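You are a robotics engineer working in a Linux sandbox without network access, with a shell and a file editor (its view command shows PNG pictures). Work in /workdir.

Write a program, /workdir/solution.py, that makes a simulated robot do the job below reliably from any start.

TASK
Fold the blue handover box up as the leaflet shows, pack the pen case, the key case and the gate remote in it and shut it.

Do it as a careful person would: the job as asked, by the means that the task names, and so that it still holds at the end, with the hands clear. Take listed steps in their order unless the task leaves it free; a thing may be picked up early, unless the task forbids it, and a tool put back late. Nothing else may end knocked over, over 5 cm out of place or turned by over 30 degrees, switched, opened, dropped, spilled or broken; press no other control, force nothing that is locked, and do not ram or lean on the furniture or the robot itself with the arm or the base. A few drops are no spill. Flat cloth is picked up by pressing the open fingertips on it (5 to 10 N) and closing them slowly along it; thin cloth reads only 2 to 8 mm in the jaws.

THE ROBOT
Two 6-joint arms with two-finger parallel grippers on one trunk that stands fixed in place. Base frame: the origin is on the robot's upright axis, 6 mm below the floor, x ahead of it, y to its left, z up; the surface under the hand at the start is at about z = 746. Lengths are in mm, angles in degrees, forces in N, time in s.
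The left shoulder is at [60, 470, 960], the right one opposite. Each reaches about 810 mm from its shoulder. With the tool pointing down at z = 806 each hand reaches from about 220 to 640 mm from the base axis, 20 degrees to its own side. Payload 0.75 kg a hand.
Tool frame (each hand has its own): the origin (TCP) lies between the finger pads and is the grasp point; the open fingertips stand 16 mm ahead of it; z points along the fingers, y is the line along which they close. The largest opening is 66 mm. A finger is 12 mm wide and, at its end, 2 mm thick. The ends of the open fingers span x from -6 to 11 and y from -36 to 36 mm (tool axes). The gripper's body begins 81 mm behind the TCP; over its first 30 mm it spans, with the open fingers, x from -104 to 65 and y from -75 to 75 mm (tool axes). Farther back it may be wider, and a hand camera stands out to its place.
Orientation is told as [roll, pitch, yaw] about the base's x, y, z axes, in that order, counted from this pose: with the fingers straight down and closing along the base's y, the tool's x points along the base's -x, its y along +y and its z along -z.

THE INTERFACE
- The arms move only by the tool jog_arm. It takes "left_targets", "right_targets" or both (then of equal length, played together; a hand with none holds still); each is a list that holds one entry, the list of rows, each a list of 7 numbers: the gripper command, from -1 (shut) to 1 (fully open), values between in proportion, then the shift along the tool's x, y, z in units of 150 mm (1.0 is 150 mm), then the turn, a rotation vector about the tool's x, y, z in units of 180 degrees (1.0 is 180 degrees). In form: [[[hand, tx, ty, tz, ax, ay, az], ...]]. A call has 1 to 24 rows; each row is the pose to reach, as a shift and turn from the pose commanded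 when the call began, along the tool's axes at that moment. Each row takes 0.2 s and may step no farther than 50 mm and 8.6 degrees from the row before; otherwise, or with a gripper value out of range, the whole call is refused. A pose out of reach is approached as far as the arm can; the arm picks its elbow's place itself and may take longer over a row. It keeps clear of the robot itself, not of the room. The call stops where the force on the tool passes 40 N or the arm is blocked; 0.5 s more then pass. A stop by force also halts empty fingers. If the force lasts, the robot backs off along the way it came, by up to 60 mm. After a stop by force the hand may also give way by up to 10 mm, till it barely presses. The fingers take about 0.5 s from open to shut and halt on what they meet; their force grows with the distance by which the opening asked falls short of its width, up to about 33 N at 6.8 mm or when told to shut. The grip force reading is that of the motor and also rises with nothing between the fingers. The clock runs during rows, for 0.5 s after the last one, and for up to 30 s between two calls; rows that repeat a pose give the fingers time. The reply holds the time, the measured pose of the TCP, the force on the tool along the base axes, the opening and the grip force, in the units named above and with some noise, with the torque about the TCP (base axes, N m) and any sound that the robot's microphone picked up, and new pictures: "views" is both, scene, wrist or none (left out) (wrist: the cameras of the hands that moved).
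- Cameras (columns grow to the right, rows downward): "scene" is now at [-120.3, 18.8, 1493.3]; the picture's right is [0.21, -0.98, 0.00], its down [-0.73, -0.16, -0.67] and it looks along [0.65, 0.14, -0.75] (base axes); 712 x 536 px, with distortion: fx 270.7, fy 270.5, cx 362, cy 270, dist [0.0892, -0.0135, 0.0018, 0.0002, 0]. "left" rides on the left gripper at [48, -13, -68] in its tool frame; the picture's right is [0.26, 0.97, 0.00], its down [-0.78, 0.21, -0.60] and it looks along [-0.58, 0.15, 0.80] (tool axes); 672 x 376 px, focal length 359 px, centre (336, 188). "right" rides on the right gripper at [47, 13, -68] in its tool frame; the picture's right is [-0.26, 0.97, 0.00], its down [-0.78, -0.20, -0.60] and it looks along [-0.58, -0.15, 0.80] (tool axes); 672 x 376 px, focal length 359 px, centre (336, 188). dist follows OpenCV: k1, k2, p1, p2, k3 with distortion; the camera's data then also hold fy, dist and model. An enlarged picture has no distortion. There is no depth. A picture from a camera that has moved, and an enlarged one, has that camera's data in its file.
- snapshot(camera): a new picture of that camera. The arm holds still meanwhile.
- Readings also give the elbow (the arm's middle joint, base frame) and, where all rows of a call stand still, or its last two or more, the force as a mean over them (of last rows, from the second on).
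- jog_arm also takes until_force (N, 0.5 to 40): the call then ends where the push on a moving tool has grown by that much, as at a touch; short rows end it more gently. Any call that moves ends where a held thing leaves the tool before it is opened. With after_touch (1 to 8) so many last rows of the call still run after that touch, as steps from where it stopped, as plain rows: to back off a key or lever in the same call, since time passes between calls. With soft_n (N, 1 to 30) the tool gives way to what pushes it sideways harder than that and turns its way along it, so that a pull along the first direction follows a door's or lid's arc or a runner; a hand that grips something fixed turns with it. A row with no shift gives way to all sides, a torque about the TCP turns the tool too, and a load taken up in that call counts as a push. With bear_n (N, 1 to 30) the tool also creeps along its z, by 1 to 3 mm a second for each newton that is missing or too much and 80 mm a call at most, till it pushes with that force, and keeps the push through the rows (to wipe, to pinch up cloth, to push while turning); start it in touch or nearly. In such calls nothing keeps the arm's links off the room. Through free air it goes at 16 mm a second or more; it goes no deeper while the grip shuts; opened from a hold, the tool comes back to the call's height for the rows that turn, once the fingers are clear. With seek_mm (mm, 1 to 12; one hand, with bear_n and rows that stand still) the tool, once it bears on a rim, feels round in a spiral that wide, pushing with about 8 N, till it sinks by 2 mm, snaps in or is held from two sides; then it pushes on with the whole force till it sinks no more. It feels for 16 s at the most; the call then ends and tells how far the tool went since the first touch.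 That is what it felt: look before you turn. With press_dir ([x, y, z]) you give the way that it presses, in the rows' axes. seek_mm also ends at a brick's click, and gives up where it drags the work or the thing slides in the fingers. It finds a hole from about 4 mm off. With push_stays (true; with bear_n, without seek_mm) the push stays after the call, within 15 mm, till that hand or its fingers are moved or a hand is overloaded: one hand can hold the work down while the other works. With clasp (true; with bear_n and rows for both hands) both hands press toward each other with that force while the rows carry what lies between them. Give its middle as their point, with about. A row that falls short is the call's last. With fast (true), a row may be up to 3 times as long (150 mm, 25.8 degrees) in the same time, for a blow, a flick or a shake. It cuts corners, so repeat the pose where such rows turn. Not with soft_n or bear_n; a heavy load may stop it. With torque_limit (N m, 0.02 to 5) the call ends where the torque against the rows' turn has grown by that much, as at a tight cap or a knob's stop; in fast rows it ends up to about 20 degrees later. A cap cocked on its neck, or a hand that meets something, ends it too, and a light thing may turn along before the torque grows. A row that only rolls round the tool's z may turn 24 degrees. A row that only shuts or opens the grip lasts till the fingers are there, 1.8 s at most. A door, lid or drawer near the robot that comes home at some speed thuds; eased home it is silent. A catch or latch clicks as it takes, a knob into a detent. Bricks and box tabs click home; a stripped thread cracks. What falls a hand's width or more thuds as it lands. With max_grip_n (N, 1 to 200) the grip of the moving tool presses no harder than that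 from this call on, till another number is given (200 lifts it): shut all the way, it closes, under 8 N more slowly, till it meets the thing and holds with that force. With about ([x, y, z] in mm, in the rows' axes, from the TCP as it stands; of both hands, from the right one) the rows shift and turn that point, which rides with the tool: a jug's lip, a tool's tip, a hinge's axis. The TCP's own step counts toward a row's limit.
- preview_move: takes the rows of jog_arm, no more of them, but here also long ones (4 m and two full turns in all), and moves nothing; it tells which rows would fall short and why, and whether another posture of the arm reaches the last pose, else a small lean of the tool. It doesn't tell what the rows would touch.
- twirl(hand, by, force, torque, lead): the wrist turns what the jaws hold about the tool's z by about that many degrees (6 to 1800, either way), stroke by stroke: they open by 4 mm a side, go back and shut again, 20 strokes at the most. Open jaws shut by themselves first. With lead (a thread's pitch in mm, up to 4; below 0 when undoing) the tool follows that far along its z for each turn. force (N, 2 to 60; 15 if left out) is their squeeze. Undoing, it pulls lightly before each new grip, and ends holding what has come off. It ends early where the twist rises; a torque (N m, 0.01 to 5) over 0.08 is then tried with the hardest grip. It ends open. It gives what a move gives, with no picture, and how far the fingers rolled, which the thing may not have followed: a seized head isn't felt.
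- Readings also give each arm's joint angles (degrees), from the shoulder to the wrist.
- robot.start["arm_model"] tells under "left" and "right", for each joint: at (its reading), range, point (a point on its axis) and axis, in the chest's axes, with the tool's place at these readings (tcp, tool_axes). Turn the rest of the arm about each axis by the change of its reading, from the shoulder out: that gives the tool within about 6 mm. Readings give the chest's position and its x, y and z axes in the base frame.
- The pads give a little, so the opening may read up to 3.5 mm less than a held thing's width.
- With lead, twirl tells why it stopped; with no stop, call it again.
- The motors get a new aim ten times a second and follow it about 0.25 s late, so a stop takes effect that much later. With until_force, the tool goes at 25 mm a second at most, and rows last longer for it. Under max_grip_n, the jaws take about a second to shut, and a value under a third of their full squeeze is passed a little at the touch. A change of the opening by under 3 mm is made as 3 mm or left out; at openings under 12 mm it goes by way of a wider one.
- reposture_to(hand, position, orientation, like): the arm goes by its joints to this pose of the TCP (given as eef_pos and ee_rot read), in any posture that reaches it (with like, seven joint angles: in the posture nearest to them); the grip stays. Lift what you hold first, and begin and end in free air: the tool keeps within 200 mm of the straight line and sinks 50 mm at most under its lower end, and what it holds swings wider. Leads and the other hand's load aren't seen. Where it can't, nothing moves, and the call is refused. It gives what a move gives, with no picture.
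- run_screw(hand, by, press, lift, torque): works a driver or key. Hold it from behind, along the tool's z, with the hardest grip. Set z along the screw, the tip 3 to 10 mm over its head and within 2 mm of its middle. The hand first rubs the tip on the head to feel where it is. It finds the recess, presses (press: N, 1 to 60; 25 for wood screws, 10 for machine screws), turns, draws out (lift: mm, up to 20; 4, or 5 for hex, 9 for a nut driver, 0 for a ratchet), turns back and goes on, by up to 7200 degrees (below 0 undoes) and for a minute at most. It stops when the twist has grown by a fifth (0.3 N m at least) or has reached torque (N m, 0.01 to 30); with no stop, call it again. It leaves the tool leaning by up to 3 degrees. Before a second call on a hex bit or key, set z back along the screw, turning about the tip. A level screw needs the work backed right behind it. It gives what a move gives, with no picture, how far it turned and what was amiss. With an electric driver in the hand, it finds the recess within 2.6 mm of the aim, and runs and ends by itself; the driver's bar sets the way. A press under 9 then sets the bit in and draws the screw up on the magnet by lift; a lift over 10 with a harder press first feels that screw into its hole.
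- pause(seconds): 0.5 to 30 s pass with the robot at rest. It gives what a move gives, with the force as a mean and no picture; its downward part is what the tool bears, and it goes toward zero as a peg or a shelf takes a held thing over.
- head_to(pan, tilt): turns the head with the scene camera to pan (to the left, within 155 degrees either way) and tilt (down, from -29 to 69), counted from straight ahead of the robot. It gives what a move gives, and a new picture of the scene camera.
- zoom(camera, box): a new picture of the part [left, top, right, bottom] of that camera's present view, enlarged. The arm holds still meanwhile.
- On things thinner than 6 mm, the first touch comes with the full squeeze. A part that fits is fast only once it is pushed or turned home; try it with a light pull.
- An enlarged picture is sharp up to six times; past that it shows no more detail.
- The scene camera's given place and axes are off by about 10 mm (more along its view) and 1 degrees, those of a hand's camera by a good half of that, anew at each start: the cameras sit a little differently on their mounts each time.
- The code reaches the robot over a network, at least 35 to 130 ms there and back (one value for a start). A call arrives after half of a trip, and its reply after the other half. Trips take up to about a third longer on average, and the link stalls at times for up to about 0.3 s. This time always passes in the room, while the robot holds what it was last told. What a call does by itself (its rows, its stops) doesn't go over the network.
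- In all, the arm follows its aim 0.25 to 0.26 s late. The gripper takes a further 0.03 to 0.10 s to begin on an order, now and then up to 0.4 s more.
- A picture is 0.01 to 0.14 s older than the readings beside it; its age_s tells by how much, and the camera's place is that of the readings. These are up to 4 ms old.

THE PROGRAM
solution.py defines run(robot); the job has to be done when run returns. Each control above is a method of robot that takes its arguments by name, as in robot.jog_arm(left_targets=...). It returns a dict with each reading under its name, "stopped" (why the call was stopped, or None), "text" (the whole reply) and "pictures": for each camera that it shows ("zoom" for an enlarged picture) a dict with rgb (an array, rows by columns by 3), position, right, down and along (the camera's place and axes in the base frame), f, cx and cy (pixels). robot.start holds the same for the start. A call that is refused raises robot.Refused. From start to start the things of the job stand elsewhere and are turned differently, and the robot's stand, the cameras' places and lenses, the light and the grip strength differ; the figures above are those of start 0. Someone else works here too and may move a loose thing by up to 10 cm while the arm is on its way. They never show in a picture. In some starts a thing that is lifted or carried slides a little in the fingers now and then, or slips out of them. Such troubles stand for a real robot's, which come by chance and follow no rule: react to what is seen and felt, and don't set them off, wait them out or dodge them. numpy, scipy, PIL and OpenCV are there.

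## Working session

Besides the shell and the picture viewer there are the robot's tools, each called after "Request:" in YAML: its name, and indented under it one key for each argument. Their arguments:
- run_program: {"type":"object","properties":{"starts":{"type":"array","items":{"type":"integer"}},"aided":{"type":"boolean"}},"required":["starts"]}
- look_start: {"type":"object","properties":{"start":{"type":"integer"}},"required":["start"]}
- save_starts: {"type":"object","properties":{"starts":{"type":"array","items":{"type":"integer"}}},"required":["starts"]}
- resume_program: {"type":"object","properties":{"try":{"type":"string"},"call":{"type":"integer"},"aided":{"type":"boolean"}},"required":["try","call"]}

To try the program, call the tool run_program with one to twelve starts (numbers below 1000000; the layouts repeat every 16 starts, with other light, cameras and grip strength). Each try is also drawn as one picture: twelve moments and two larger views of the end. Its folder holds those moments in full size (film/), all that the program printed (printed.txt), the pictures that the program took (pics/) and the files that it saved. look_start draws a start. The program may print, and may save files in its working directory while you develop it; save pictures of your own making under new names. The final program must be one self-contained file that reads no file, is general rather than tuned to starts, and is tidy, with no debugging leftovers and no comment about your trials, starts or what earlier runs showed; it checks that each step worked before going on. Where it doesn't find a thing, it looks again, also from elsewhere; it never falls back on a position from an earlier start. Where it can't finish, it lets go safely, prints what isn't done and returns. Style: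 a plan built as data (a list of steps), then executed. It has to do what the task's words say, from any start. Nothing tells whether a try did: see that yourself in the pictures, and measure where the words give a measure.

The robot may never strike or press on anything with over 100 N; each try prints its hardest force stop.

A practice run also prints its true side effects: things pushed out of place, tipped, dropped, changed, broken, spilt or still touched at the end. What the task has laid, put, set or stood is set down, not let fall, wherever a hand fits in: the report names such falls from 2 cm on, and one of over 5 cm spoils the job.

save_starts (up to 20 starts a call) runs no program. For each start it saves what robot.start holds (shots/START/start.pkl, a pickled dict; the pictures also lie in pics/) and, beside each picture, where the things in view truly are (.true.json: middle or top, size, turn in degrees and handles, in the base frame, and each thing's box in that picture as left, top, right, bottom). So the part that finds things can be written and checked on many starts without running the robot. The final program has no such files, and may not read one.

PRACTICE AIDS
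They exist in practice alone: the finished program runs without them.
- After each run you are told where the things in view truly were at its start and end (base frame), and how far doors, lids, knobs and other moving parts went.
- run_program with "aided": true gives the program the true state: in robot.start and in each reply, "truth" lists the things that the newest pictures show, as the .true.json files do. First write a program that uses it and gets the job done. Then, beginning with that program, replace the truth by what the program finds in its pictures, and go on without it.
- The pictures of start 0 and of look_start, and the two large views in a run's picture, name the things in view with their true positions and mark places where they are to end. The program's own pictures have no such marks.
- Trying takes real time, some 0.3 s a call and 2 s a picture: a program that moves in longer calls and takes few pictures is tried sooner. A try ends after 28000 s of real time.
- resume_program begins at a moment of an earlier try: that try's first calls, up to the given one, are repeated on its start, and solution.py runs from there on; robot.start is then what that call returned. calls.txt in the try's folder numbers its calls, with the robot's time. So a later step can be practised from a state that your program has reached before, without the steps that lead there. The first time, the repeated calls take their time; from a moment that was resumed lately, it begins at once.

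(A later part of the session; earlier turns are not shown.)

Request:
run_program:
  starts: [402,406,400,401,403,404,405,407,408,409,410,411]

```text
start 402: the program ran to its end; ended at 1627 s after 754 calls; force stops 0; side effects: none; picture: runs/125_start402/film.png
truly, at the start (base frame, mm): blue handover box middle [410.0, 181.0, 735.0], turned 14.0 degrees; pen case middle [421.0, -165.0, 748.0], turned -94.0 degrees; blue handover box inside top [409.0, 182.0, 736.0], turned 14.0 degrees; key case middle [296.0, -127.0, 748.0], turned -91.0 degrees; gate remote middle [355.0, -178.0, 747.0], turned -103.0 degrees; handover goods tray middle [357.0, -159.0, 738.0], turned -96.0 degrees; blue handover box left side middle [293.0, 153.0, 735.0], turned to 0.0 degrees (shut 90.0, open 0.0); blue handover box left front ear middle [318.0, 51.0, 735.0], turned to -0.0 degrees (shut 90.0, open 0.0); blue handover box inner wall middle [448.0, 23.0, 735.0], turned to -0.0 degrees (shut 90.0, open 0.0); blue handover box front wall middle [434.0, 79.0, 735.0], turned to -0.0 degrees (shut 90.0, open 0.0); blue handover box wall top middle [441.0, 51.0, 735.0], turned to -0.0 degrees (shut 90.0, open 0.0); blue handover box left back ear middle [269.0, 254.0, 735.0], turned to 0.0 degrees (shut 90.0, open 0.0); blue handover box back wall middle [385.0, 283.0, 735.0], turned to -0.0 degrees (shut 90.0, open 0.0); blue handover box right side middle [526.0, 209.0, 735.0], turned to 0.0 degrees (shut 90.0, open 0.0); blue handover box right front ear middle [551.0, 107.0, 735.0], turned to -0.0 degrees (shut 90.0, open 0.0); blue handover box left lid wing middle [255.0, 357.0, 735.0], turned to 0.0 degrees (shut 90.0, open 0.0)
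truly, at the end (base frame, mm): blue handover box middle [390.0, 39.0, 735.0], turned 2.0 degrees; pen case middle [391.0, 67.0, 746.0], turned -178.0 degrees; blue handover box inside top [390.0, 41.0, 736.0], turned 2.0 degrees; key case middle [352.0, 14.0, 746.0], turned -178.0 degrees; gate remote middle [433.0, 15.0, 745.0], turned 1.0 degrees
truly, parts that move: blue handover box left side turns from 90 (shut) to 0 (open) degrees: 0 at the start, 0 to 145 on the way, 89.7 at the end; blue handover box left front ear turns from 90 (shut) to 0 (open) degrees: -0 at the start, -20.2 to 137 on the way, 89.6 at the end; blue handover box inner wall turns from 90 (shut) to 0 (open) degrees: -0 at the start, -0 to 106.6 on the way, 90.5 at the end; blue handover box front wall turns from 90 (shut) to 0 (open) degrees: -0 at the start, -0.1 to 90.4 on the way, 89.4 at the end; blue handover box wall top turns from 90 (shut) to 0 (open) degrees: -0 at the start, -0 to 96.5 on the way, 88.7 at the end; blue handover box left back ear turns from 90 (shut) to 0 (open) degrees: 0 at the start, -20.5 to 149 on the way, 89.5 at the end; blue handover box back wall turns from 90 (shut) to 0 (open) degrees: -0 at the start, -0.5 to 90.5 on the way, 87.7 at the end; blue handover box right side turns from 90 (shut) to 0 (open) degrees: 0 at the start, 0 to 145.7 on the way, 89.7 at the end
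The box is folded, packed and shut.

start 406: the program ran to its end; ended at 1907 s after 876 calls; force stops 0; side effects: none; picture: runs/125_start406/film.png
truly, at the start (base frame, mm): blue handover box middle [400.0, 77.0, 751.0], turned 18.0 degrees; pen case middle [425.0, -229.0, 764.0], turned -84.0 degrees; blue handover box inside top [399.0, 78.0, 752.0], turned 18.0 degrees; key case middle [295.0, -212.0, 764.0], turned -81.0 degrees; gate remote middle [362.0, -253.0, 763.0], turned -93.0 degrees; handover goods tray middle [361.0, -233.0, 754.0], turned -86.0 degrees; blue handover box left side middle [286.0, 41.0, 751.0], turned to 0.0 degrees (shut 90.0, open 0.0); blue handover box back wall middle [368.0, 177.0, 751.0], turned to -0.0 degrees (shut 90.0, open 0.0); blue handover box left back ear middle [254.0, 140.0, 751.0], turned to 0.0 degrees (shut 90.0, open 0.0); blue handover box front wall middle [432.0, -23.0, 751.0], turned to -0.0 degrees (shut 90.0, open 0.0); blue handover box left front ear middle [318.0, -59.0, 751.0], turned to -0.0 degrees (shut 90.0, open 0.0); blue handover box right side middle [514.0, 113.0, 751.0], turned to 0.0 degrees (shut 90.0, open 0.0); blue handover box wall top middle [440.0, -51.0, 751.0], turned to -0.0 degrees (shut 90.0, open 0.0); blue handover box right back ear middle [482.0, 212.0, 751.0], turned to 0.0 degrees (shut 90.0, open 0.0); blue handover box lid middle [338.0, 272.0, 751.0], turned to 0.0 degrees (shut 90.0, open 0.0); blue handover box left lid wing middle [233.0, 242.0, 751.0], turned to 0.0 degrees (shut 90.0, open 0.0)
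truly, at the end (base frame, mm): blue handover box middle [431.0, 62.0, 751.0], turned 20.0 degrees; blue handover box inside top [430.0, 63.0, 752.0], turned 20.0 degrees; gate remote middle [481.0, 55.0, 761.0], turned -160.0 degrees
truly, parts that move: blue handover box left side turns from 90 (shut) to 0 (open) degrees: 0 at the start, 0 to 143.3 on the way, 89.7 at the end; blue handover box back wall turns from 90 (shut) to 0 (open) degrees: -0 at the start, -0.8 to 90.5 on the way, 87.7 at the end; blue handover box left back ear turns from 90 (shut) to 0 (open) degrees: 0 at the start, -15.9 to 145.3 on the way, 89.5 at the end; blue handover box front wall turns from 90 (shut) to 0 (open) degrees: -0 at the start, -0.1 to 90.4 on the way, 89.4 at the end; blue handover box left front ear turns from 90 (shut) to 0 (open) degrees: -0 at the start, -15.2 to 136.3 on the way, 89.6 at the end; blue handover box right side turns from 90 (shut) to 0 (open) degrees: 0 at the start, 0 to 143.7 on the way, 89.7 at the end; blue handover box wall top turns from 90 (shut) to 0 (open) degrees: -0 at the start, -0 to 97.3 on the way, 91.2 at the end; blue handover box right back ear turns from 90 (shut) to 0 (open) degrees: 0 at the start, -17 to 144.4 on the way, 89.5 at the end
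While trying to pack the pen case: the pen case is not in the hand
The box is folded, packed and shut.

start 400: the program ran to its end; ended at 1830 s after 816 calls; force stops 0; side effects: none; picture: runs/125_start400/film.png
truly, at the start (base frame, mm): blue handover box middle [463.0, 194.0, 734.0], turned -6.0 degrees; pen case middle [538.0, -149.0, 748.0], turned -81.0 degrees; blue handover box inside top [464.0, 196.0, 736.0], turned -6.0 degrees; key case middle [408.0, -139.0, 748.0], turned -78.0 degrees; gate remote middle [477.0, -176.0, 747.0], turned -90.0 degrees; handover goods tray middle [475.0, -156.0, 738.0], turned -83.0 degrees; blue handover box left front ear middle [333.0, 103.0, 734.0], turned to -0.0 degrees (shut 90.0, open 0.0); blue handover box left side middle [344.0, 207.0, 734.0], turned to 0.0 degrees (shut 90.0, open 0.0); blue handover box front wall middle [452.0, 90.0, 734.0], turned to -0.0 degrees (shut 90.0, open 0.0); blue handover box wall top middle [449.0, 61.0, 734.0], turned to -0.0 degrees (shut 90.0, open 0.0); blue handover box left back ear middle [356.0, 311.0, 734.0], turned to 0.0 degrees (shut 90.0, open 0.0); blue handover box inner wall middle [446.0, 33.0, 734.0], turned to -0.0 degrees (shut 90.0, open 0.0); blue handover box back wall middle [475.0, 298.0, 734.0], turned to -0.0 degrees (shut 90.0, open 0.0); blue handover box right front ear middle [571.0, 77.0, 734.0], turned to -0.0 degrees (shut 90.0, open 0.0); blue handover box right side middle [582.0, 181.0, 734.0], turned to 0.0 degrees (shut 90.0, open 0.0); blue handover box left lid wing middle [377.0, 412.0, 734.0], turned to 0.0 degrees (shut 90.0, open 0.0)
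truly, at the end (base frame, mm): blue handover box middle [433.0, 59.0, 734.0], turned 17.0 degrees; blue handover box inside top [432.0, 61.0, 736.0], turned 17.0 degrees; key case middle [404.0, 25.0, 746.0], turned -165.0 degrees; gate remote middle [486.0, 50.0, 745.0], turned -162.0 degrees
truly, parts that move: blue handover box left front ear turns from 90 (shut) to 0 (open) degrees: -0 at the start, -17.9 to 134.9 on the way, 89.6 at the end; blue handover box left side turns from 90 (shut) to 0 (open) degrees: 0 at the start, 0 to 144.2 on the way, 89.6 at the end; blue handover box front wall turns from 90 (shut) to 0 (open) degrees: -0 at the start, -0.1 to 90.4 on the way, 89.4 at the end; blue handover box wall top turns from 90 (shut) to 0 (open) degrees: -0 at the start, -0 to 96.8 on the way, 92.1 at the end; blue handover box left back ear turns from 90 (shut) to 0 (open) degrees: 0 at the start, -18.2 to 141.2 on the way, 89.5 at the end; blue handover box inner wall turns from 90 (shut) to 0 (open) degrees: -0 at the start, -0 to 107.4 on the way, 87.1 at the end; blue handover box back wall turns from 90 (shut) to 0 (open) degrees: -0 at the start, -0.1 to 90.5 on the way, 88.5 at the end; blue handover box right front ear turns from 90 (shut) to 0 (open) degrees: -0 at the start, -20.8 to 143.9 on the way, 89.6 at the end
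The box is folded, packed and shut.

start 401: the program ran to its end; ended at 1760 s after 794 calls; force stops 1, the hardest at 40 N; side effects: none; picture: runs/125_start401/film.png
truly, at the start (base frame, mm): blue handover box middle [382.0, 140.0, 736.0], turned 18.0 degrees; pen case middle [518.0, -194.0, 750.0], turned -85.0 degrees; blue handover box inside top [382.0, 142.0, 738.0], turned 18.0 degrees; key case middle [389.0, -175.0, 750.0], turned -82.0 degrees; gate remote middle [455.0, -217.0, 749.0], turned -94.0 degrees; blue handover box left side middle [268.0, 104.0, 736.0], turned to 0.0 degrees (shut 90.0, open 0.0); blue handover box front wall middle [414.0, 40.0, 736.0], turned to -0.0 degrees (shut 90.0, open 0.0); blue handover box left front ear middle [300.0, 4.0, 736.0], turned to -0.0 degrees (shut 90.0, open 0.0); blue handover box back wall middle [350.0, 240.0, 736.0], turned to -0.0 degrees (shut 90.0, open 0.0); blue handover box left back ear middle [237.0, 203.0, 736.0], turned to 0.0 degrees (shut 90.0, open 0.0); blue handover box wall top middle [423.0, 12.0, 736.0], turned to -0.0 degrees (shut 90.0, open 0.0); handover goods tray middle [454.0, -197.0, 740.0], turned -87.0 degrees; blue handover box inner wall middle [431.0, -15.0, 736.0], turned to -0.0 degrees (shut 90.0, open 0.0); blue handover box right side middle [496.0, 176.0, 736.0], turned to 0.0 degrees (shut 90.0, open 0.0); blue handover box right front ear middle [528.0, 76.0, 736.0], turned to -0.0 degrees (shut 90.0, open 0.0); blue handover box right back ear middle [465.0, 275.0, 736.0], turned to 0.0 degrees (shut 90.0, open 0.0)
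truly, at the end (base frame, mm): blue handover box middle [454.0, 33.0, 736.0], turned 16.0 degrees; pen case middle [452.0, 63.0, 748.0], turned -165.0 degrees; blue handover box inside top [454.0, 34.0, 738.0], turned 16.0 degrees; key case middle [426.0, 1.0, 748.0], turned -166.0 degrees
truly, parts that move: blue handover box left side turns from 90 (shut) to 0 (open) degrees: 0 at the start, 0 to 144.2 on the way, 89.7 at the end; blue handover box front wall turns from 90 (shut) to 0 (open) degrees: -0 at the start, -0.1 to 90.4 on the way, 89.5 at the end; blue handover box left front ear turns from 90 (shut) to 0 (open) degrees: -0 at the start, -18 to 144.8 on the way, 89.6 at the end; blue handover box back wall turns from 90 (shut) to 0 (open) degrees: -0 at the start, -0.7 to 90.5 on the way, 87.7 at the end; blue handover box left back ear turns from 90 (shut) to 0 (open) degrees: 0 at the start, -18.3 to 142.9 on the way, 89.5 at the end; blue handover box wall top turns from 90 (shut) to 0 (open) degrees: -0 at the start, -0 to 97 on the way, 93.4 at the end; blue handover box inner wall turns from 90 (shut) to 0 (open) degrees: -0 at the start, -0 to 104.6 on the way, 85.8 at the end; blue handover box right side turns from 90 (shut) to 0 (open) degrees: 0 at the start, 0 to 144.5 on the way, 89.7 at the end
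While trying to raise the first side: the left arm was stopped: stopped in row 13 (left hand): the force on the tool passed its limit at 40 N (the readings are from after the stop); the commanded pose is now the measured one
The box is folded, packed and shut.

start 403: the program ran to its end; ended at 2055 s after 886 calls; force stops 1, the hardest at 40 N; side effects: none; picture: runs/125_start403/film.png
truly, at the start (base frame, mm): blue handover box middle [310.0, 170.0, 732.0], turned 26.0 degrees; pen case middle [395.0, -180.0, 745.0], turned -88.0 degrees; blue handover box inside top [310.0, 172.0, 733.0], turned 26.0 degrees; key case middle [266.0, -156.0, 745.0], turned -85.0 degrees; gate remote middle [331.0, -201.0, 744.0], turned -97.0 degrees; blue handover box right side middle [417.0, 223.0, 732.0], turned to -0.0 degrees (shut 90.0, open 0.0); blue handover box front wall middle [357.0, 76.0, 732.0], turned to -0.0 degrees (shut 90.0, open 0.0); blue handover box right front ear middle [464.0, 129.0, 732.0], turned to -0.0 degrees (shut 90.0, open 0.0); blue handover box back wall middle [264.0, 264.0, 732.0], turned to -0.0 degrees (shut 90.0, open 0.0); blue handover box right back ear middle [371.0, 317.0, 732.0], turned to 0.0 degrees (shut 90.0, open 0.0); blue handover box wall top middle [370.0, 50.0, 732.0], turned to -0.0 degrees (shut 90.0, open 0.0); blue handover box inner wall middle [382.0, 25.0, 732.0], turned to -0.0 degrees (shut 90.0, open 0.0); handover goods tray middle [331.0, -181.0, 735.0], turned -90.0 degrees; blue handover box left side middle [203.0, 117.0, 732.0], turned to 0.0 degrees (shut 90.0, open 0.0); blue handover box left front ear middle [250.0, 23.0, 732.0], turned to -0.0 degrees (shut 90.0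, open 0.0); blue handover box lid middle [219.0, 353.0, 732.0], turned to -0.0 degrees (shut 90.0, open 0.0)
truly, at the end (base frame, mm): blue handover box middle [398.0, 45.0, 732.0], turned 23.0 degrees; pen case middle [394.0, 74.0, 743.0], turned -156.0 degrees; blue handover box inside top [398.0, 47.0, 733.0], turned 23.0 degrees; key case middle [375.0, 9.0, 743.0], turned -156.0 degrees; gate remote middle [450.0, 41.0, 742.0], turned 24.0 degrees
truly, parts that move: blue handover box right side turns from 90 (shut) to 0 (open) degrees: -0 at the start, -0 to 144.9 on the way, 89.7 at the end; blue handover box front wall turns from 90 (shut) to 0 (open) degrees: -0 at the start, -0 to 91.6 on the way, 89.5 at the end; blue handover box right front ear turns from 90 (shut) to 0 (open) degrees: -0 at the start, -19.8 to 143.8 on the way, 89.6 at the end; blue handover box back wall turns from 90 (shut) to 0 (open) degrees: -0 at the start, -0.7 to 90.5 on the way, 87.6 at the end; blue handover box right back ear turns from 90 (shut) to 0 (open) degrees: 0 at the start, -20.1 to 141.6 on the way, 89.5 at the end; blue handover box wall top turns from 90 (shut) to 0 (open) degrees: -0 at the start, -0 to 97.5 on the way, 93.9 at the end; blue handover box inner wall turns from 90 (shut) to 0 (open) degrees: -0 at the start, -0 to 106.7 on the way, 85.3 at the end; blue handover box left side turns from 90 (shut) to 0 (open) degrees: 0 at the start, 0 to 145.8 on the way, 89.7 at the end
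While trying to raise the second side: the left arm was stopped: stopped in row 7 (left hand): the force on the tool passed its limit at 40 N (the readings are from after the stop); the commanded pose is now the measured one
While trying to roll the inner wall over into its slots: the right hand missed the card
The box is folded, packed and shut.

start 404: the program ran to its end; ended at 1815 s after 825 calls; force stops 1, the hardest at 40 N; side effects: none; picture: runs/125_start404/film.png
truly, at the start (base frame, mm): blue handover box middle [433.0, 88.0, 747.0], turned -2.0 degrees; pen case middle [443.0, -246.0, 760.0], turned -86.0 degrees; blue handover box inside top [433.0, 89.0, 748.0], turned -2.0 degrees; key case middle [314.0, -226.0, 760.0], turned -83.0 degrees; gate remote middle [380.0, -268.0, 759.0], turned -95.0 degrees; handover goods tray middle [379.0, -248.0, 750.0], turned -88.0 degrees; blue handover box left side middle [313.0, 91.0, 747.0], turned to 0.0 degrees (shut 90.0, open 0.0); blue handover box left back ear middle [316.0, 195.0, 747.0], turned to 0.0 degrees (shut 90.0, open 0.0); blue handover box left front ear middle [310.0, -14.0, 747.0], turned to -0.0 degrees (shut 90.0, open 0.0); blue handover box back wall middle [436.0, 192.0, 747.0], turned to -0.0 degrees (shut 90.0, open 0.0); blue handover box inner wall middle [428.0, -74.0, 747.0], turned to -0.0 degrees (shut 90.0, open 0.0); blue handover box front wall middle [430.0, -17.0, 747.0], turned to -0.0 degrees (shut 90.0, open 0.0); blue handover box wall top middle [429.0, -46.0, 747.0], turned to -0.0 degrees (shut 90.0, open 0.0); blue handover box left lid wing middle [330.0, 298.0, 747.0], turned to 0.0 degrees (shut 90.0, open 0.0); blue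 handover box right side middle [552.0, 84.0, 747.0], turned to 0.0 degrees (shut 90.0, open 0.0); blue handover box lid middle [439.0, 292.0, 747.0], turned to 0.0 degrees (shut 90.0, open 0.0)
truly, at the end (base frame, mm): blue handover box middle [445.0, 28.0, 747.0], turned 22.0 degrees; pen case middle [439.0, 57.0, 758.0], turned -159.0 degrees; blue handover box inside top [445.0, 29.0, 748.0], turned 22.0 degrees; key case middle [420.0, -6.0, 758.0], turned -159.0 degrees; handover goods tray middle [379.0, -248.0, 750.0], turned -88.0 degrees
truly, parts that move: blue handover box left side turns from 90 (shut) to 0 (open) degrees: 0 at the start, 0 to 144.6 on the way, 89.7 at the end; blue handover box left back ear turns from 90 (shut) to 0 (open) degrees: 0 at the start, -19.3 to 146.9 on the way, 89.5 at the end; blue handover box left front ear turns from 90 (shut) to 0 (open) degrees: -0 at the start, -19 to 146.8 on the way, 89.6 at the end; blue handover box back wall turns from 90 (shut) to 0 (open) degrees: -0 at the start, -2.9 to 90.5 on the way, 87.7 at the end; blue handover box inner wall turns from 90 (shut) to 0 (open) degrees: -0 at the start, -0 to 105.2 on the way, 86.8 at the end; blue handover box front wall turns from 90 (shut) to 0 (open) degrees: -0 at the start, -0.1 to 91 on the way, 89.4 at the end; blue handover box wall top turns from 90 (shut) to 0 (open) degrees: -0 at the start, -0 to 98.1 on the way, 92.4 at the end; blue handover box left lid wing turns from 90 (shut) to 0 (open) degrees: 0 at the start, -6.1 to 161.5 on the way, 95.2 at the end
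While trying to raise the first side: the left arm was stopped: stopped in row 16 (left hand): the force on the tool passed its limit at 40 N (the readings are from after the stop); the commanded pose is now the measured one
While trying to roll the inner wall over into its slots: the right hand missed the card
The box is folded, packed and shut.

start 405: the program ran to its end; ended at 1676 s after 741 calls; force stops 0; side effects: none; picture: runs/125_start405/film.png
truly, at the start (base frame, mm): blue handover box middle [494.0, 162.0, 738.0], turned 8.0 degrees; pen case middle [505.0, -197.0, 751.0], turned -84.0 degrees; blue handover box inside top [494.0, 164.0, 739.0], turned 8.0 degrees; key case middle [375.0, -181.0, 751.0], turned -81.0 degrees; gate remote middle [442.0, -222.0, 750.0], turned -93.0 degrees; handover goods tray middle [441.0, -202.0, 741.0], turned -86.0 degrees; blue handover box left side middle [376.0, 145.0, 738.0], turned to 0.0 degrees (shut 90.0, open 0.0); blue handover box left back ear middle [361.0, 249.0, 738.0], turned to 0.0 degrees (shut 90.0, open 0.0); blue handover box back wall middle [480.0, 266.0, 738.0], turned to -0.0 degrees (shut 90.0, open 0.0); blue handover box left front ear middle [391.0, 41.0, 738.0], turned to -0.0 degrees (shut 90.0, open 0.0); blue handover box left lid wing middle [357.0, 352.0, 738.0], turned to 0.0 degrees (shut 90.0, open 0.0); blue handover box front wall middle [509.0, 58.0, 738.0], turned to -0.0 degrees (shut 90.0, open 0.0); blue handover box lid middle [466.0, 364.0, 738.0], turned to 0.0 degrees (shut 90.0, open 0.0); blue handover box wall top middle [513.0, 30.0, 738.0], turned to -0.0 degrees (shut 90.0, open 0.0); blue handover box inner wall middle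 [517.0, 2.0, 738.0], turned to -0.0 degrees (shut 90.0, open 0.0); blue handover box right side middle [613.0, 179.0, 738.0], turned to 0.0 degrees (shut 90.0, open 0.0)
truly, at the end (base frame, mm): blue handover box middle [437.0, 54.0, 738.0], turned 17.0 degrees; blue handover box inside top [437.0, 56.0, 739.0], turned 17.0 degrees; key case middle [408.0, 20.0, 749.0], turned -163.0 degrees
truly, parts that move: blue handover box left side turns from 90 (shut) to 0 (open) degrees: 0 at the start, 0 to 145 on the way, 89.7 at the end; blue handover box left back ear turns from 90 (shut) to 0 (open) degrees: 0 at the start, -20.2 to 147.7 on the way, 89.5 at the end; blue handover box back wall turns from 90 (shut) to 0 (open) degrees: -0 at the start, -0.2 to 90.5 on the way, 87.7 at the end; blue handover box left front ear turns from 90 (shut) to 0 (open) degrees: -0 at the start, -19.9 to 136.6 on the way, 89.6 at the end; blue handover box left lid wing turns from 90 (shut) to 0 (open) degrees: 0 at the start, -2.6 to 161.1 on the way, 94.7 at the end; blue handover box front wall turns from 90 (shut) to 0 (open) degrees: -0 at the start, -0.1 to 90.4 on the way, 89.5 at the end; blue handover box lid turns from 90 (shut) to 0 (open) degrees: 0 at the start, -2.3 to 94.9 on the way, 94.9 at the end; blue handover box wall top turns from 90 (shut) to 0 (open) degrees: -0 at the start, -0 to 96.8 on the way, 93.3 at the end
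The box is folded, packed and shut.

start 407: the program ran to its end; ended at 1868 s after 854 calls; force stops 1, the hardest at 40 N; side effects: none; picture: runs/125_start407/film.png
truly, at the start (base frame, mm): blue handover box middle [399.0, 16.0, 747.0], turned 0.0 degrees; pen case middle [455.0, -321.0, 760.0], turned -85.0 degrees; blue handover box inside top [399.0, 17.0, 748.0], turned 0.0 degrees; key case middle [326.0, -301.0, 760.0], turned -82.0 degrees; gate remote middle [392.0, -343.0, 759.0], turned -94.0 degrees; blue handover box left front ear middle [280.0, -90.0, 747.0], turned to -0.0 degrees (shut 90.0, open 0.0); blue handover box left side middle [279.0, 15.0, 747.0], turned to 0.0 degrees (shut 90.0, open 0.0); blue handover box front wall middle [400.0, -89.0, 747.0], turned to -0.0 degrees (shut 90.0, open 0.0); blue handover box wall top middle [400.0, -118.0, 747.0], turned to -0.0 degrees (shut 90.0, open 0.0); blue handover box inner wall middle [400.0, -147.0, 747.0], turned to -0.0 degrees (shut 90.0, open 0.0); handover goods tray middle [391.0, -323.0, 750.0], turned -87.0 degrees; blue handover box left back ear middle [278.0, 119.0, 747.0], turned to 0.0 degrees (shut 90.0, open 0.0); blue handover box back wall middle [398.0, 120.0, 747.0], turned to -0.0 degrees (shut 90.0, open 0.0); blue handover box right front ear middle [519.0, -88.0, 747.0], turned to -0.0 degrees (shut 90.0, open 0.0); blue handover box right side middle [518.0, 17.0, 747.0], turned to 0.0 degrees (shut 90.0, open 0.0); blue handover box left lid wing middle [288.0, 222.0, 747.0], turned to 0.0 degrees (shut 90.0, open 0.0)
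truly, at the end (base frame, mm): blue handover box middle [409.0, 41.0, 747.0], turned 24.0 degrees; pen case middle [395.0, 65.0, 758.0], turned 24.0 degrees; blue handover box inside top [408.0, 43.0, 748.0], turned 24.0 degrees; key case middle [385.0, 2.0, 758.0], turned -156.0 degrees; handover goods tray middle [391.0, -323.0, 750.0], turned -87.0 degrees
truly, parts that move: blue handover box left front ear turns from 90 (shut) to 0 (open) degrees: -0 at the start, -21.8 to 144.6 on the way, 89.6 at the end; blue handover box left side turns from 90 (shut) to 0 (open) degrees: 0 at the start, 0 to 145.7 on the way, 89.7 at the end; blue handover box front wall turns from 90 (shut) to 0 (open) degrees: -0 at the start, -0 to 90.4 on the way, 89.5 at the end; blue handover box wall top turns from 90 (shut) to 0 (open) degrees: -0 at the start, -0 to 95.1 on the way, 94.3 at the end; blue handover box inner wall turns from 90 (shut) to 0 (open) degrees: -0 at the start, -0 to 100.3 on the way, 84.9 at the end; blue handover box left back ear turns from 90 (shut) to 0 (open) degrees: 0 at the start, -22.1 to 145.9 on the way, 89.5 at the end; blue handover box back wall turns from 90 (shut) to 0 (open) degrees: -0 at the start, -2.8 to 90.5 on the way, 87.7 at the end; blue handover box right front ear turns from 90 (shut) to 0 (open) degrees: -0 at the start, -19.6 to 142.5 on the way, 89.6 at the end
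While trying to raise the first side: the left arm was stopped: stopped in row 17 (left hand): the force on the tool passed its limit at 40 N (the readings are from after the stop); the commanded pose is now the measured one
The box is folded, packed and shut.

start 408: the program ran to its end; ended at 1848 s after 854 calls; force stops 0; side effects: none; picture: runs/125_start408/film.png
truly, at the start (base frame, mm): blue handover box middle [443.0, 264.0, 732.0], turned -169.0 degrees; pen case middle [592.0, -143.0, 745.0], turned -79.0 degrees; blue handover box inside top [443.0, 263.0, 733.0], turned -169.0 degrees; key case middle [461.0, -139.0, 745.0], turned -76.0 degrees; gate remote middle [532.0, -173.0, 744.0], turned -88.0 degrees; blue handover box right side middle [325.0, 242.0, 732.0], turned to 0.0 degrees (shut 90.0, open 0.0); blue handover box front wall middle [423.0, 367.0, 732.0], turned to -0.0 degrees (shut 90.0, open 0.0); blue handover box right front ear middle [306.0, 345.0, 732.0], turned to -0.0 degrees (shut 90.0, open 0.0); blue handover box wall top middle [418.0, 396.0, 732.0], turned to -0.0 degrees (shut 90.0, open 0.0); blue handover box right lid wing middle [375.0, 40.0, 732.0], turned to 0.0 degrees (shut 90.0, open 0.0); blue handover box back wall middle [463.0, 162.0, 732.0], turned to -0.0 degrees (shut 90.0, open 0.0); blue handover box right back ear middle [345.0, 139.0, 732.0], turned to 0.0 degrees (shut 90.0, open 0.0); blue handover box inner wall middle [412.0, 424.0, 732.0], turned to -0.0 degrees (shut 90.0, open 0.0); blue handover box lid flap middle [499.0, -29.0, 732.0], turned to 0.0 degrees (shut 90.0, open 0.0); blue handover box left side middle [560.0, 287.0, 732.0], turned to 0.0 degrees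 (shut 90.0, open 0.0); handover goods tray middle [528.0, -153.0, 735.0], turned -81.0 degrees
truly, at the end (base frame, mm): blue handover box middle [398.0, 31.0, 732.0], turned 9.0 degrees; pen case middle [391.0, 60.0, 743.0], turned 9.0 degrees; blue handover box inside top [397.0, 33.0, 733.0], turned 9.0 degrees; key case middle [364.0, 0.0, 743.0], turned -171.0 degrees
truly, parts that move: blue handover box right side turns from 90 (shut) to 0 (open) degrees: 0 at the start, 0 to 143.7 on the way, 89.7 at the end; blue handover box front wall turns from 90 (shut) to 0 (open) degrees: -0 at the start, -0 to 90.5 on the way, 89.4 at the end; blue handover box right front ear turns from 90 (shut) to 0 (open) degrees: -0 at the start, -16.9 to 141.7 on the way, 89.6 at the end; blue handover box wall top turns from 90 (shut) to 0 (open) degrees: -0 at the start, -0 to 96.6 on the way, 89.3 at the end; blue handover box right lid wing turns from 90 (shut) to 0 (open) degrees: 0 at the start, -0.7 to 162.8 on the way, 96.4 at the end; blue handover box back wall turns from 90 (shut) to 0 (open) degrees: -0 at the start, -0.7 to 90.5 on the way, 87.7 at the end; blue handover box right back ear turns from 90 (shut) to 0 (open) degrees: 0 at the start, -17.1 to 142.1 on the way, 89.5 at the end; blue handover box inner wall turns from 90 (shut) to 0 (open) degrees: -0 at the start, -0 to 108.4 on the way, 89.9 at the end
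The box is folded, packed and shut.

start 409: the program ran to its end; ended at 1639 s after 746 calls; force stops 0; side effects: none; picture: runs/125_start409/film.png
truly, at the start (base frame, mm): blue handover box middle [418.0, 190.0, 751.0], turned 13.0 degrees; pen case middle [481.0, -177.0, 765.0], turned -95.0 degrees; blue handover box inside top [418.0, 192.0, 753.0], turned 13.0 degrees; key case middle [356.0, -137.0, 765.0], turned -92.0 degrees; gate remote middle [415.0, -189.0, 764.0], turned -104.0 degrees; handover goods tray middle [417.0, -169.0, 755.0], turned -97.0 degrees; blue handover box left side middle [301.0, 162.0, 751.0], turned to 0.0 degrees (shut 90.0, open 0.0); blue handover box left front ear middle [326.0, 60.0, 751.0], turned to -0.0 degrees (shut 90.0, open 0.0); blue handover box front wall middle [442.0, 88.0, 751.0], turned to -0.0 degrees (shut 90.0, open 0.0); blue handover box left back ear middle [278.0, 264.0, 751.0], turned to 0.0 degrees (shut 90.0, open 0.0); blue handover box wall top middle [449.0, 60.0, 751.0], turned to -0.0 degrees (shut 90.0, open 0.0); blue handover box inner wall middle [455.0, 32.0, 751.0], turned to -0.0 degrees (shut 90.0, open 0.0); blue handover box back wall middle [394.0, 292.0, 751.0], turned to -0.0 degrees (shut 90.0, open 0.0); blue handover box right side middle [534.0, 218.0, 751.0], turned to 0.0 degrees (shut 90.0, open 0.0); blue handover box right front ear middle [559.0, 116.0, 751.0], turned to -0.0 degrees (shut 90.0, open 0.0); blue handover box left lid wing middle [264.0, 367.0, 751.0], turned to 0.0 degrees (shut 90.0, open 0.0)
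truly, at the end (base frame, mm): blue handover box middle [422.0, 61.0, 751.0], turned 18.0 degrees; pen case middle [414.0, 89.0, 763.0], turned -162.0 degrees; blue handover box inside top [422.0, 63.0, 753.0], turned 18.0 degrees; key case middle [395.0, 26.0, 763.0], turned -162.0 degrees; gate remote middle [473.0, 50.0, 762.0], turned -161.0 degrees
truly, parts that move: blue handover box left side turns from 90 (shut) to 0 (open) degrees: 0 at the start, 0 to 143.8 on the way, 89.7 at the end; blue handover box left front ear turns from 90 (shut) to 0 (open) degrees: -0 at the start, -17 to 144.2 on the way, 89.6 at the end; blue handover box front wall turns from 90 (shut) to 0 (open) degrees: -0 at the start, -0 to 90.4 on the way, 89.4 at the end; blue handover box left back ear turns from 90 (shut) to 0 (open) degrees: 0 at the start, -17.3 to 144.7 on the way, 89.5 at the end; blue handover box wall top turns from 90 (shut) to 0 (open) degrees: -0 at the start, -0 to 97.2 on the way, 92 at the end; blue handover box inner wall turns from 90 (shut) to 0 (open) degrees: -0 at the start, -0 to 106.8 on the way, 87.2 at the end; blue handover box back wall turns from 90 (shut) to 0 (open) degrees: -0 at the start, -4.2 to 90.5 on the way, 87.7 at the end; blue handover box right side turns from 90 (shut) to 0 (open) degrees: 0 at the start, 0 to 144.7 on the way, 89.7 at the end
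The box is folded, packed and shut.

start 410: the program ran to its end; ended at 1848 s after 874 calls; force stops 1, the hardest at 40 N; side effects: none; picture: runs/125_start410/film.png
truly, at the start (base frame, mm): blue handover box middle [404.0, 202.0, 743.0], turned 51.0 degrees; pen case middle [583.0, -99.0, 757.0], turned -70.0 degrees; blue handover box inside top [403.0, 203.0, 745.0], turned 51.0 degrees; key case middle [454.0, -114.0, 757.0], turned -67.0 degrees; gate remote middle [528.0, -137.0, 756.0], turned -79.0 degrees; blue handover box back wall middle [322.0, 268.0, 743.0], turned to -0.0 degrees (shut 90.0, open 0.0); blue handover box left back ear middle [248.0, 175.0, 743.0], turned to 0.0 degrees (shut 90.0, open 0.0); blue handover box left side middle [328.0, 109.0, 743.0], turned to 0.0 degrees (shut 90.0, open 0.0); blue handover box right back ear middle [398.0, 360.0, 743.0], turned to 0.0 degrees (shut 90.0, open 0.0); blue handover box right side middle [479.0, 295.0, 743.0], turned to -0.0 degrees (shut 90.0, open 0.0); blue handover box lid middle [245.0, 330.0, 743.0], turned to -0.0 degrees (shut 90.0, open 0.0); blue handover box front wall middle [485.0, 136.0, 743.0], turned to -0.0 degrees (shut 90.0, open 0.0); blue handover box left lid wing middle [174.0, 248.0, 743.0], turned to 0.0 degrees (shut 90.0, open 0.0); blue handover box right lid wing middle [311.0, 417.0, 743.0], turned to 0.0 degrees (shut 90.0, open 0.0); blue handover box wall top middle [508.0, 117.0, 743.0], turned to -0.0 degrees (shut 90.0, open 0.0); blue handover box left front ear middle [410.0, 43.0, 743.0], turned to -0.0 degrees (shut 90.0, open 0.0)
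truly, at the end (base frame, mm): blue handover box middle [414.0, 57.0, 743.0], turned 16.0 degrees; pen case middle [407.0, 86.0, 755.0], turned 15.0 degrees; blue handover box inside top [413.0, 58.0, 745.0], turned 16.0 degrees; key case middle [383.0, 20.0, 755.0], turned -167.0 degrees; gate remote middle [455.0, 50.0, 754.0], turned -160.0 degrees
truly, parts that move: blue handover box back wall turns from 90 (shut) to 0 (open) degrees: -0 at the start, -1 to 90.5 on the way, 87.7 at the end; blue handover box left back ear turns from 90 (shut) to 0 (open) degrees: 0 at the start, -19.3 to 145.4 on the way, 89.5 at the end; blue handover box left side turns from 90 (shut) to 0 (open) degrees: 0 at the start, 0 to 144.6 on the way, 89.7 at the end; blue handover box right back ear turns from 90 (shut) to 0 (open) degrees: 0 at the start, -19.7 to 149.9 on the way, 89.5 at the end; blue handover box right side turns from 90 (shut) to 0 (open) degrees: -0 at the start, -0 to 144.7 on the way, 89.7 at the end; blue handover box lid turns from 90 (shut) to 0 (open) degrees: -0 at the start, -2.5 to 94.6 on the way, 94.6 at the end; blue handover box front wall turns from 90 (shut) to 0 (open) degrees: -0 at the start, -0 to 90.5 on the way, 89.4 at the end; blue handover box left lid wing turns from 90 (shut) to 0 (open) degrees: 0 at the start, -0.6 to 157.4 on the way, 93.6 at the end
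While trying to raise the second side: the left arm was stopped: stopped in row 2 (left hand): the force on the tool passed its limit at 40 N (the readings are from after the stop); the commanded pose is now the measured one
While trying to roll the inner wall over into its slots: the right hand missed the card
The box is folded, packed and shut.

start 411: the program ran to its end; ended at 1696 s after 750 calls; force stops 0; side effects: none; picture: runs/125_start411/film.png
truly, at the start (base frame, mm): blue handover box middle [479.0, 88.0, 745.0], turned 5.0 degrees; pen case middle [532.0, -244.0, 759.0], turned -76.0 degrees; blue handover box inside top [479.0, 90.0, 747.0], turned 5.0 degrees; key case middle [402.0, -246.0, 759.0], turned -73.0 degrees; gate remote middle [474.0, -277.0, 758.0], turned -85.0 degrees; blue handover box left side middle [360.0, 77.0, 745.0], turned to 0.0 degrees (shut 90.0, open 0.0); blue handover box left back ear middle [351.0, 181.0, 745.0], turned to 0.0 degrees (shut 90.0, open 0.0); blue handover box left front ear middle [369.0, -27.0, 745.0], turned to -0.0 degrees (shut 90.0, open 0.0); handover goods tray middle [470.0, -257.0, 749.0], turned -78.0 degrees; blue handover box back wall middle [470.0, 192.0, 745.0], turned to -0.0 degrees (shut 90.0, open 0.0); blue handover box front wall middle [488.0, -17.0, 745.0], turned to -0.0 degrees (shut 90.0, open 0.0); blue handover box left lid wing middle [352.0, 285.0, 745.0], turned to 0.0 degrees (shut 90.0, open 0.0); blue handover box wall top middle [491.0, -45.0, 745.0], turned to -0.0 degrees (shut 90.0, open 0.0); blue handover box lid middle [461.0, 291.0, 745.0], turned to 0.0 degrees (shut 90.0, open 0.0); blue handover box inner wall middle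 [493.0, -74.0, 745.0], turned to -0.0 degrees (shut 90.0, open 0.0); blue handover box right side middle [598.0, 98.0, 745.0], turned to 0.0 degrees (shut 90.0, open 0.0)
truly, at the end (base frame, mm): blue handover box middle [402.0, 50.0, 745.0], turned 21.0 degrees; blue handover box inside top [402.0, 52.0, 747.0], turned 21.0 degrees; key case middle [375.0, 13.0, 757.0], turned -159.0 degrees
truly, parts that move: blue handover box left side turns from 90 (shut) to 0 (open) degrees: 0 at the start, 0 to 144.8 on the way, 89.7 at the end; blue handover box left back ear turns from 90 (shut) to 0 (open) degrees: 0 at the start, -19.9 to 144.8 on the way, 89.5 at the end; blue handover box left front ear turns from 90 (shut) to 0 (open) degrees: -0 at the start, -19.6 to 135.9 on the way, 89.6 at the end; blue handover box back wall turns from 90 (shut) to 0 (open) degrees: -0 at the start, -2.9 to 90.5 on the way, 87.7 at the end; blue handover box front wall turns from 90 (shut) to 0 (open) degrees: -0 at the start, -0.1 to 90.4 on the way, 89.4 at the end; blue handover box left lid wing turns from 90 (shut) to 0 (open) degrees: 0 at the start, -3.1 to 152.4 on the way, 90 at the end; blue handover box wall top turns from 90 (shut) to 0 (open) degrees: -0 at the start, -0 to 96.9 on the way, 90.6 at the end; blue handover box lid turns from 90 (shut) to 0 (open) degrees: 0 at the start, -5.6 to 94.9 on the way, 94.8 at the end
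The box is folded, packed and shut.
```

```bash
cd /workdir && python3 dev/ends.py 125 && cat dev/ends.py && ls runs/125_start402 runs/125_start402/film
```

```text
import sys,glob
from PIL import Image,ImageDraw
ims=[]
for d in sorted(glob.glob(f'runs/{sys.argv[1]}_*')):
    zs=sorted(glob.glob(d+'/pics/*zoom*.png'),key=lambda f:int(f.split('/')[-1].split('_')[0]))
    n=[int(f.split('/')[-1].split('_')[0]) for f in zs]
    k=max([i for i in range(4,len(n)) if n[i]-n[i-4]==4 and i<len(n)-1] or [len(n)-2])
    for f in (zs[k],zs[-1]):
        im=Image.open(f).convert('RGB');im.thumbnail((220,170));ImageDraw.Draw(im).text((3,3),d.split('start')[1],fill=(255,255,0));ims.append(im)
W=Image.new('RGB',(6*220,(len(ims)+5)//6*170))
for i,im in enumerate(ims):W.paste(im,(i%6*220,i//6*170))
W.save('/tmp/ends.png')
runs/125_start402:
calls.txt
film
film.png
pics
printed.txt
solution.py

runs/125_start402/film:
00_0s.png
01_45s.png
02_91s.png
03_153s.png
04_261s.png
05_366s.png
06_576s.png
07_756s.png
08_937s.png
09_1163s.png
10_1368s.png
11_1627s.png
```

View /tmp/ends.png

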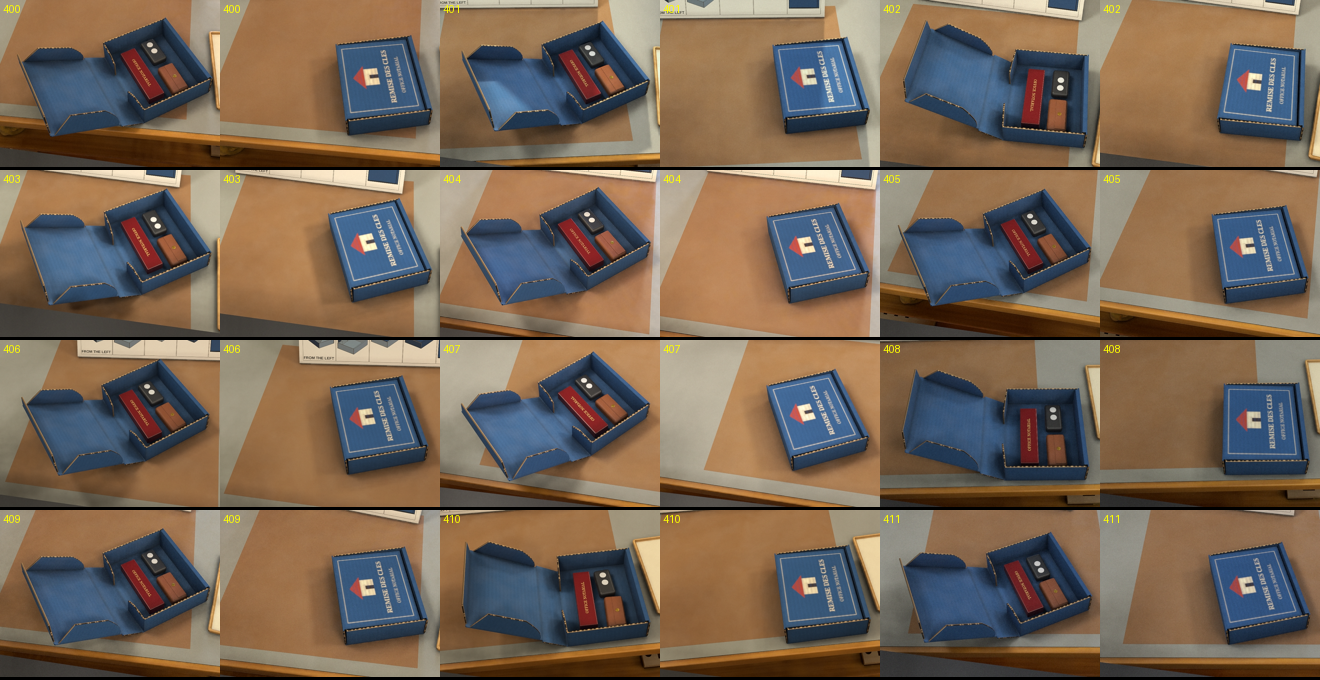

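```bash
cd /workdir && for s in 401 403 404 407 410; do echo == $s; grep -n -i -B5 -A2 "stop" runs/125_start$s/calls.txt | cut -c1-220 | head -20; done; head -5 runs/125_start401/calls.txt | cut -c1-200
```

```text
== 401
== 403
== 404
== 407
== 410
1 1.0 s jog_arm
2 1.8 s reposture_to
3 6.4 s jog_arm
4 7.5 s jog_arm
5 8.3 s reposture_to
```

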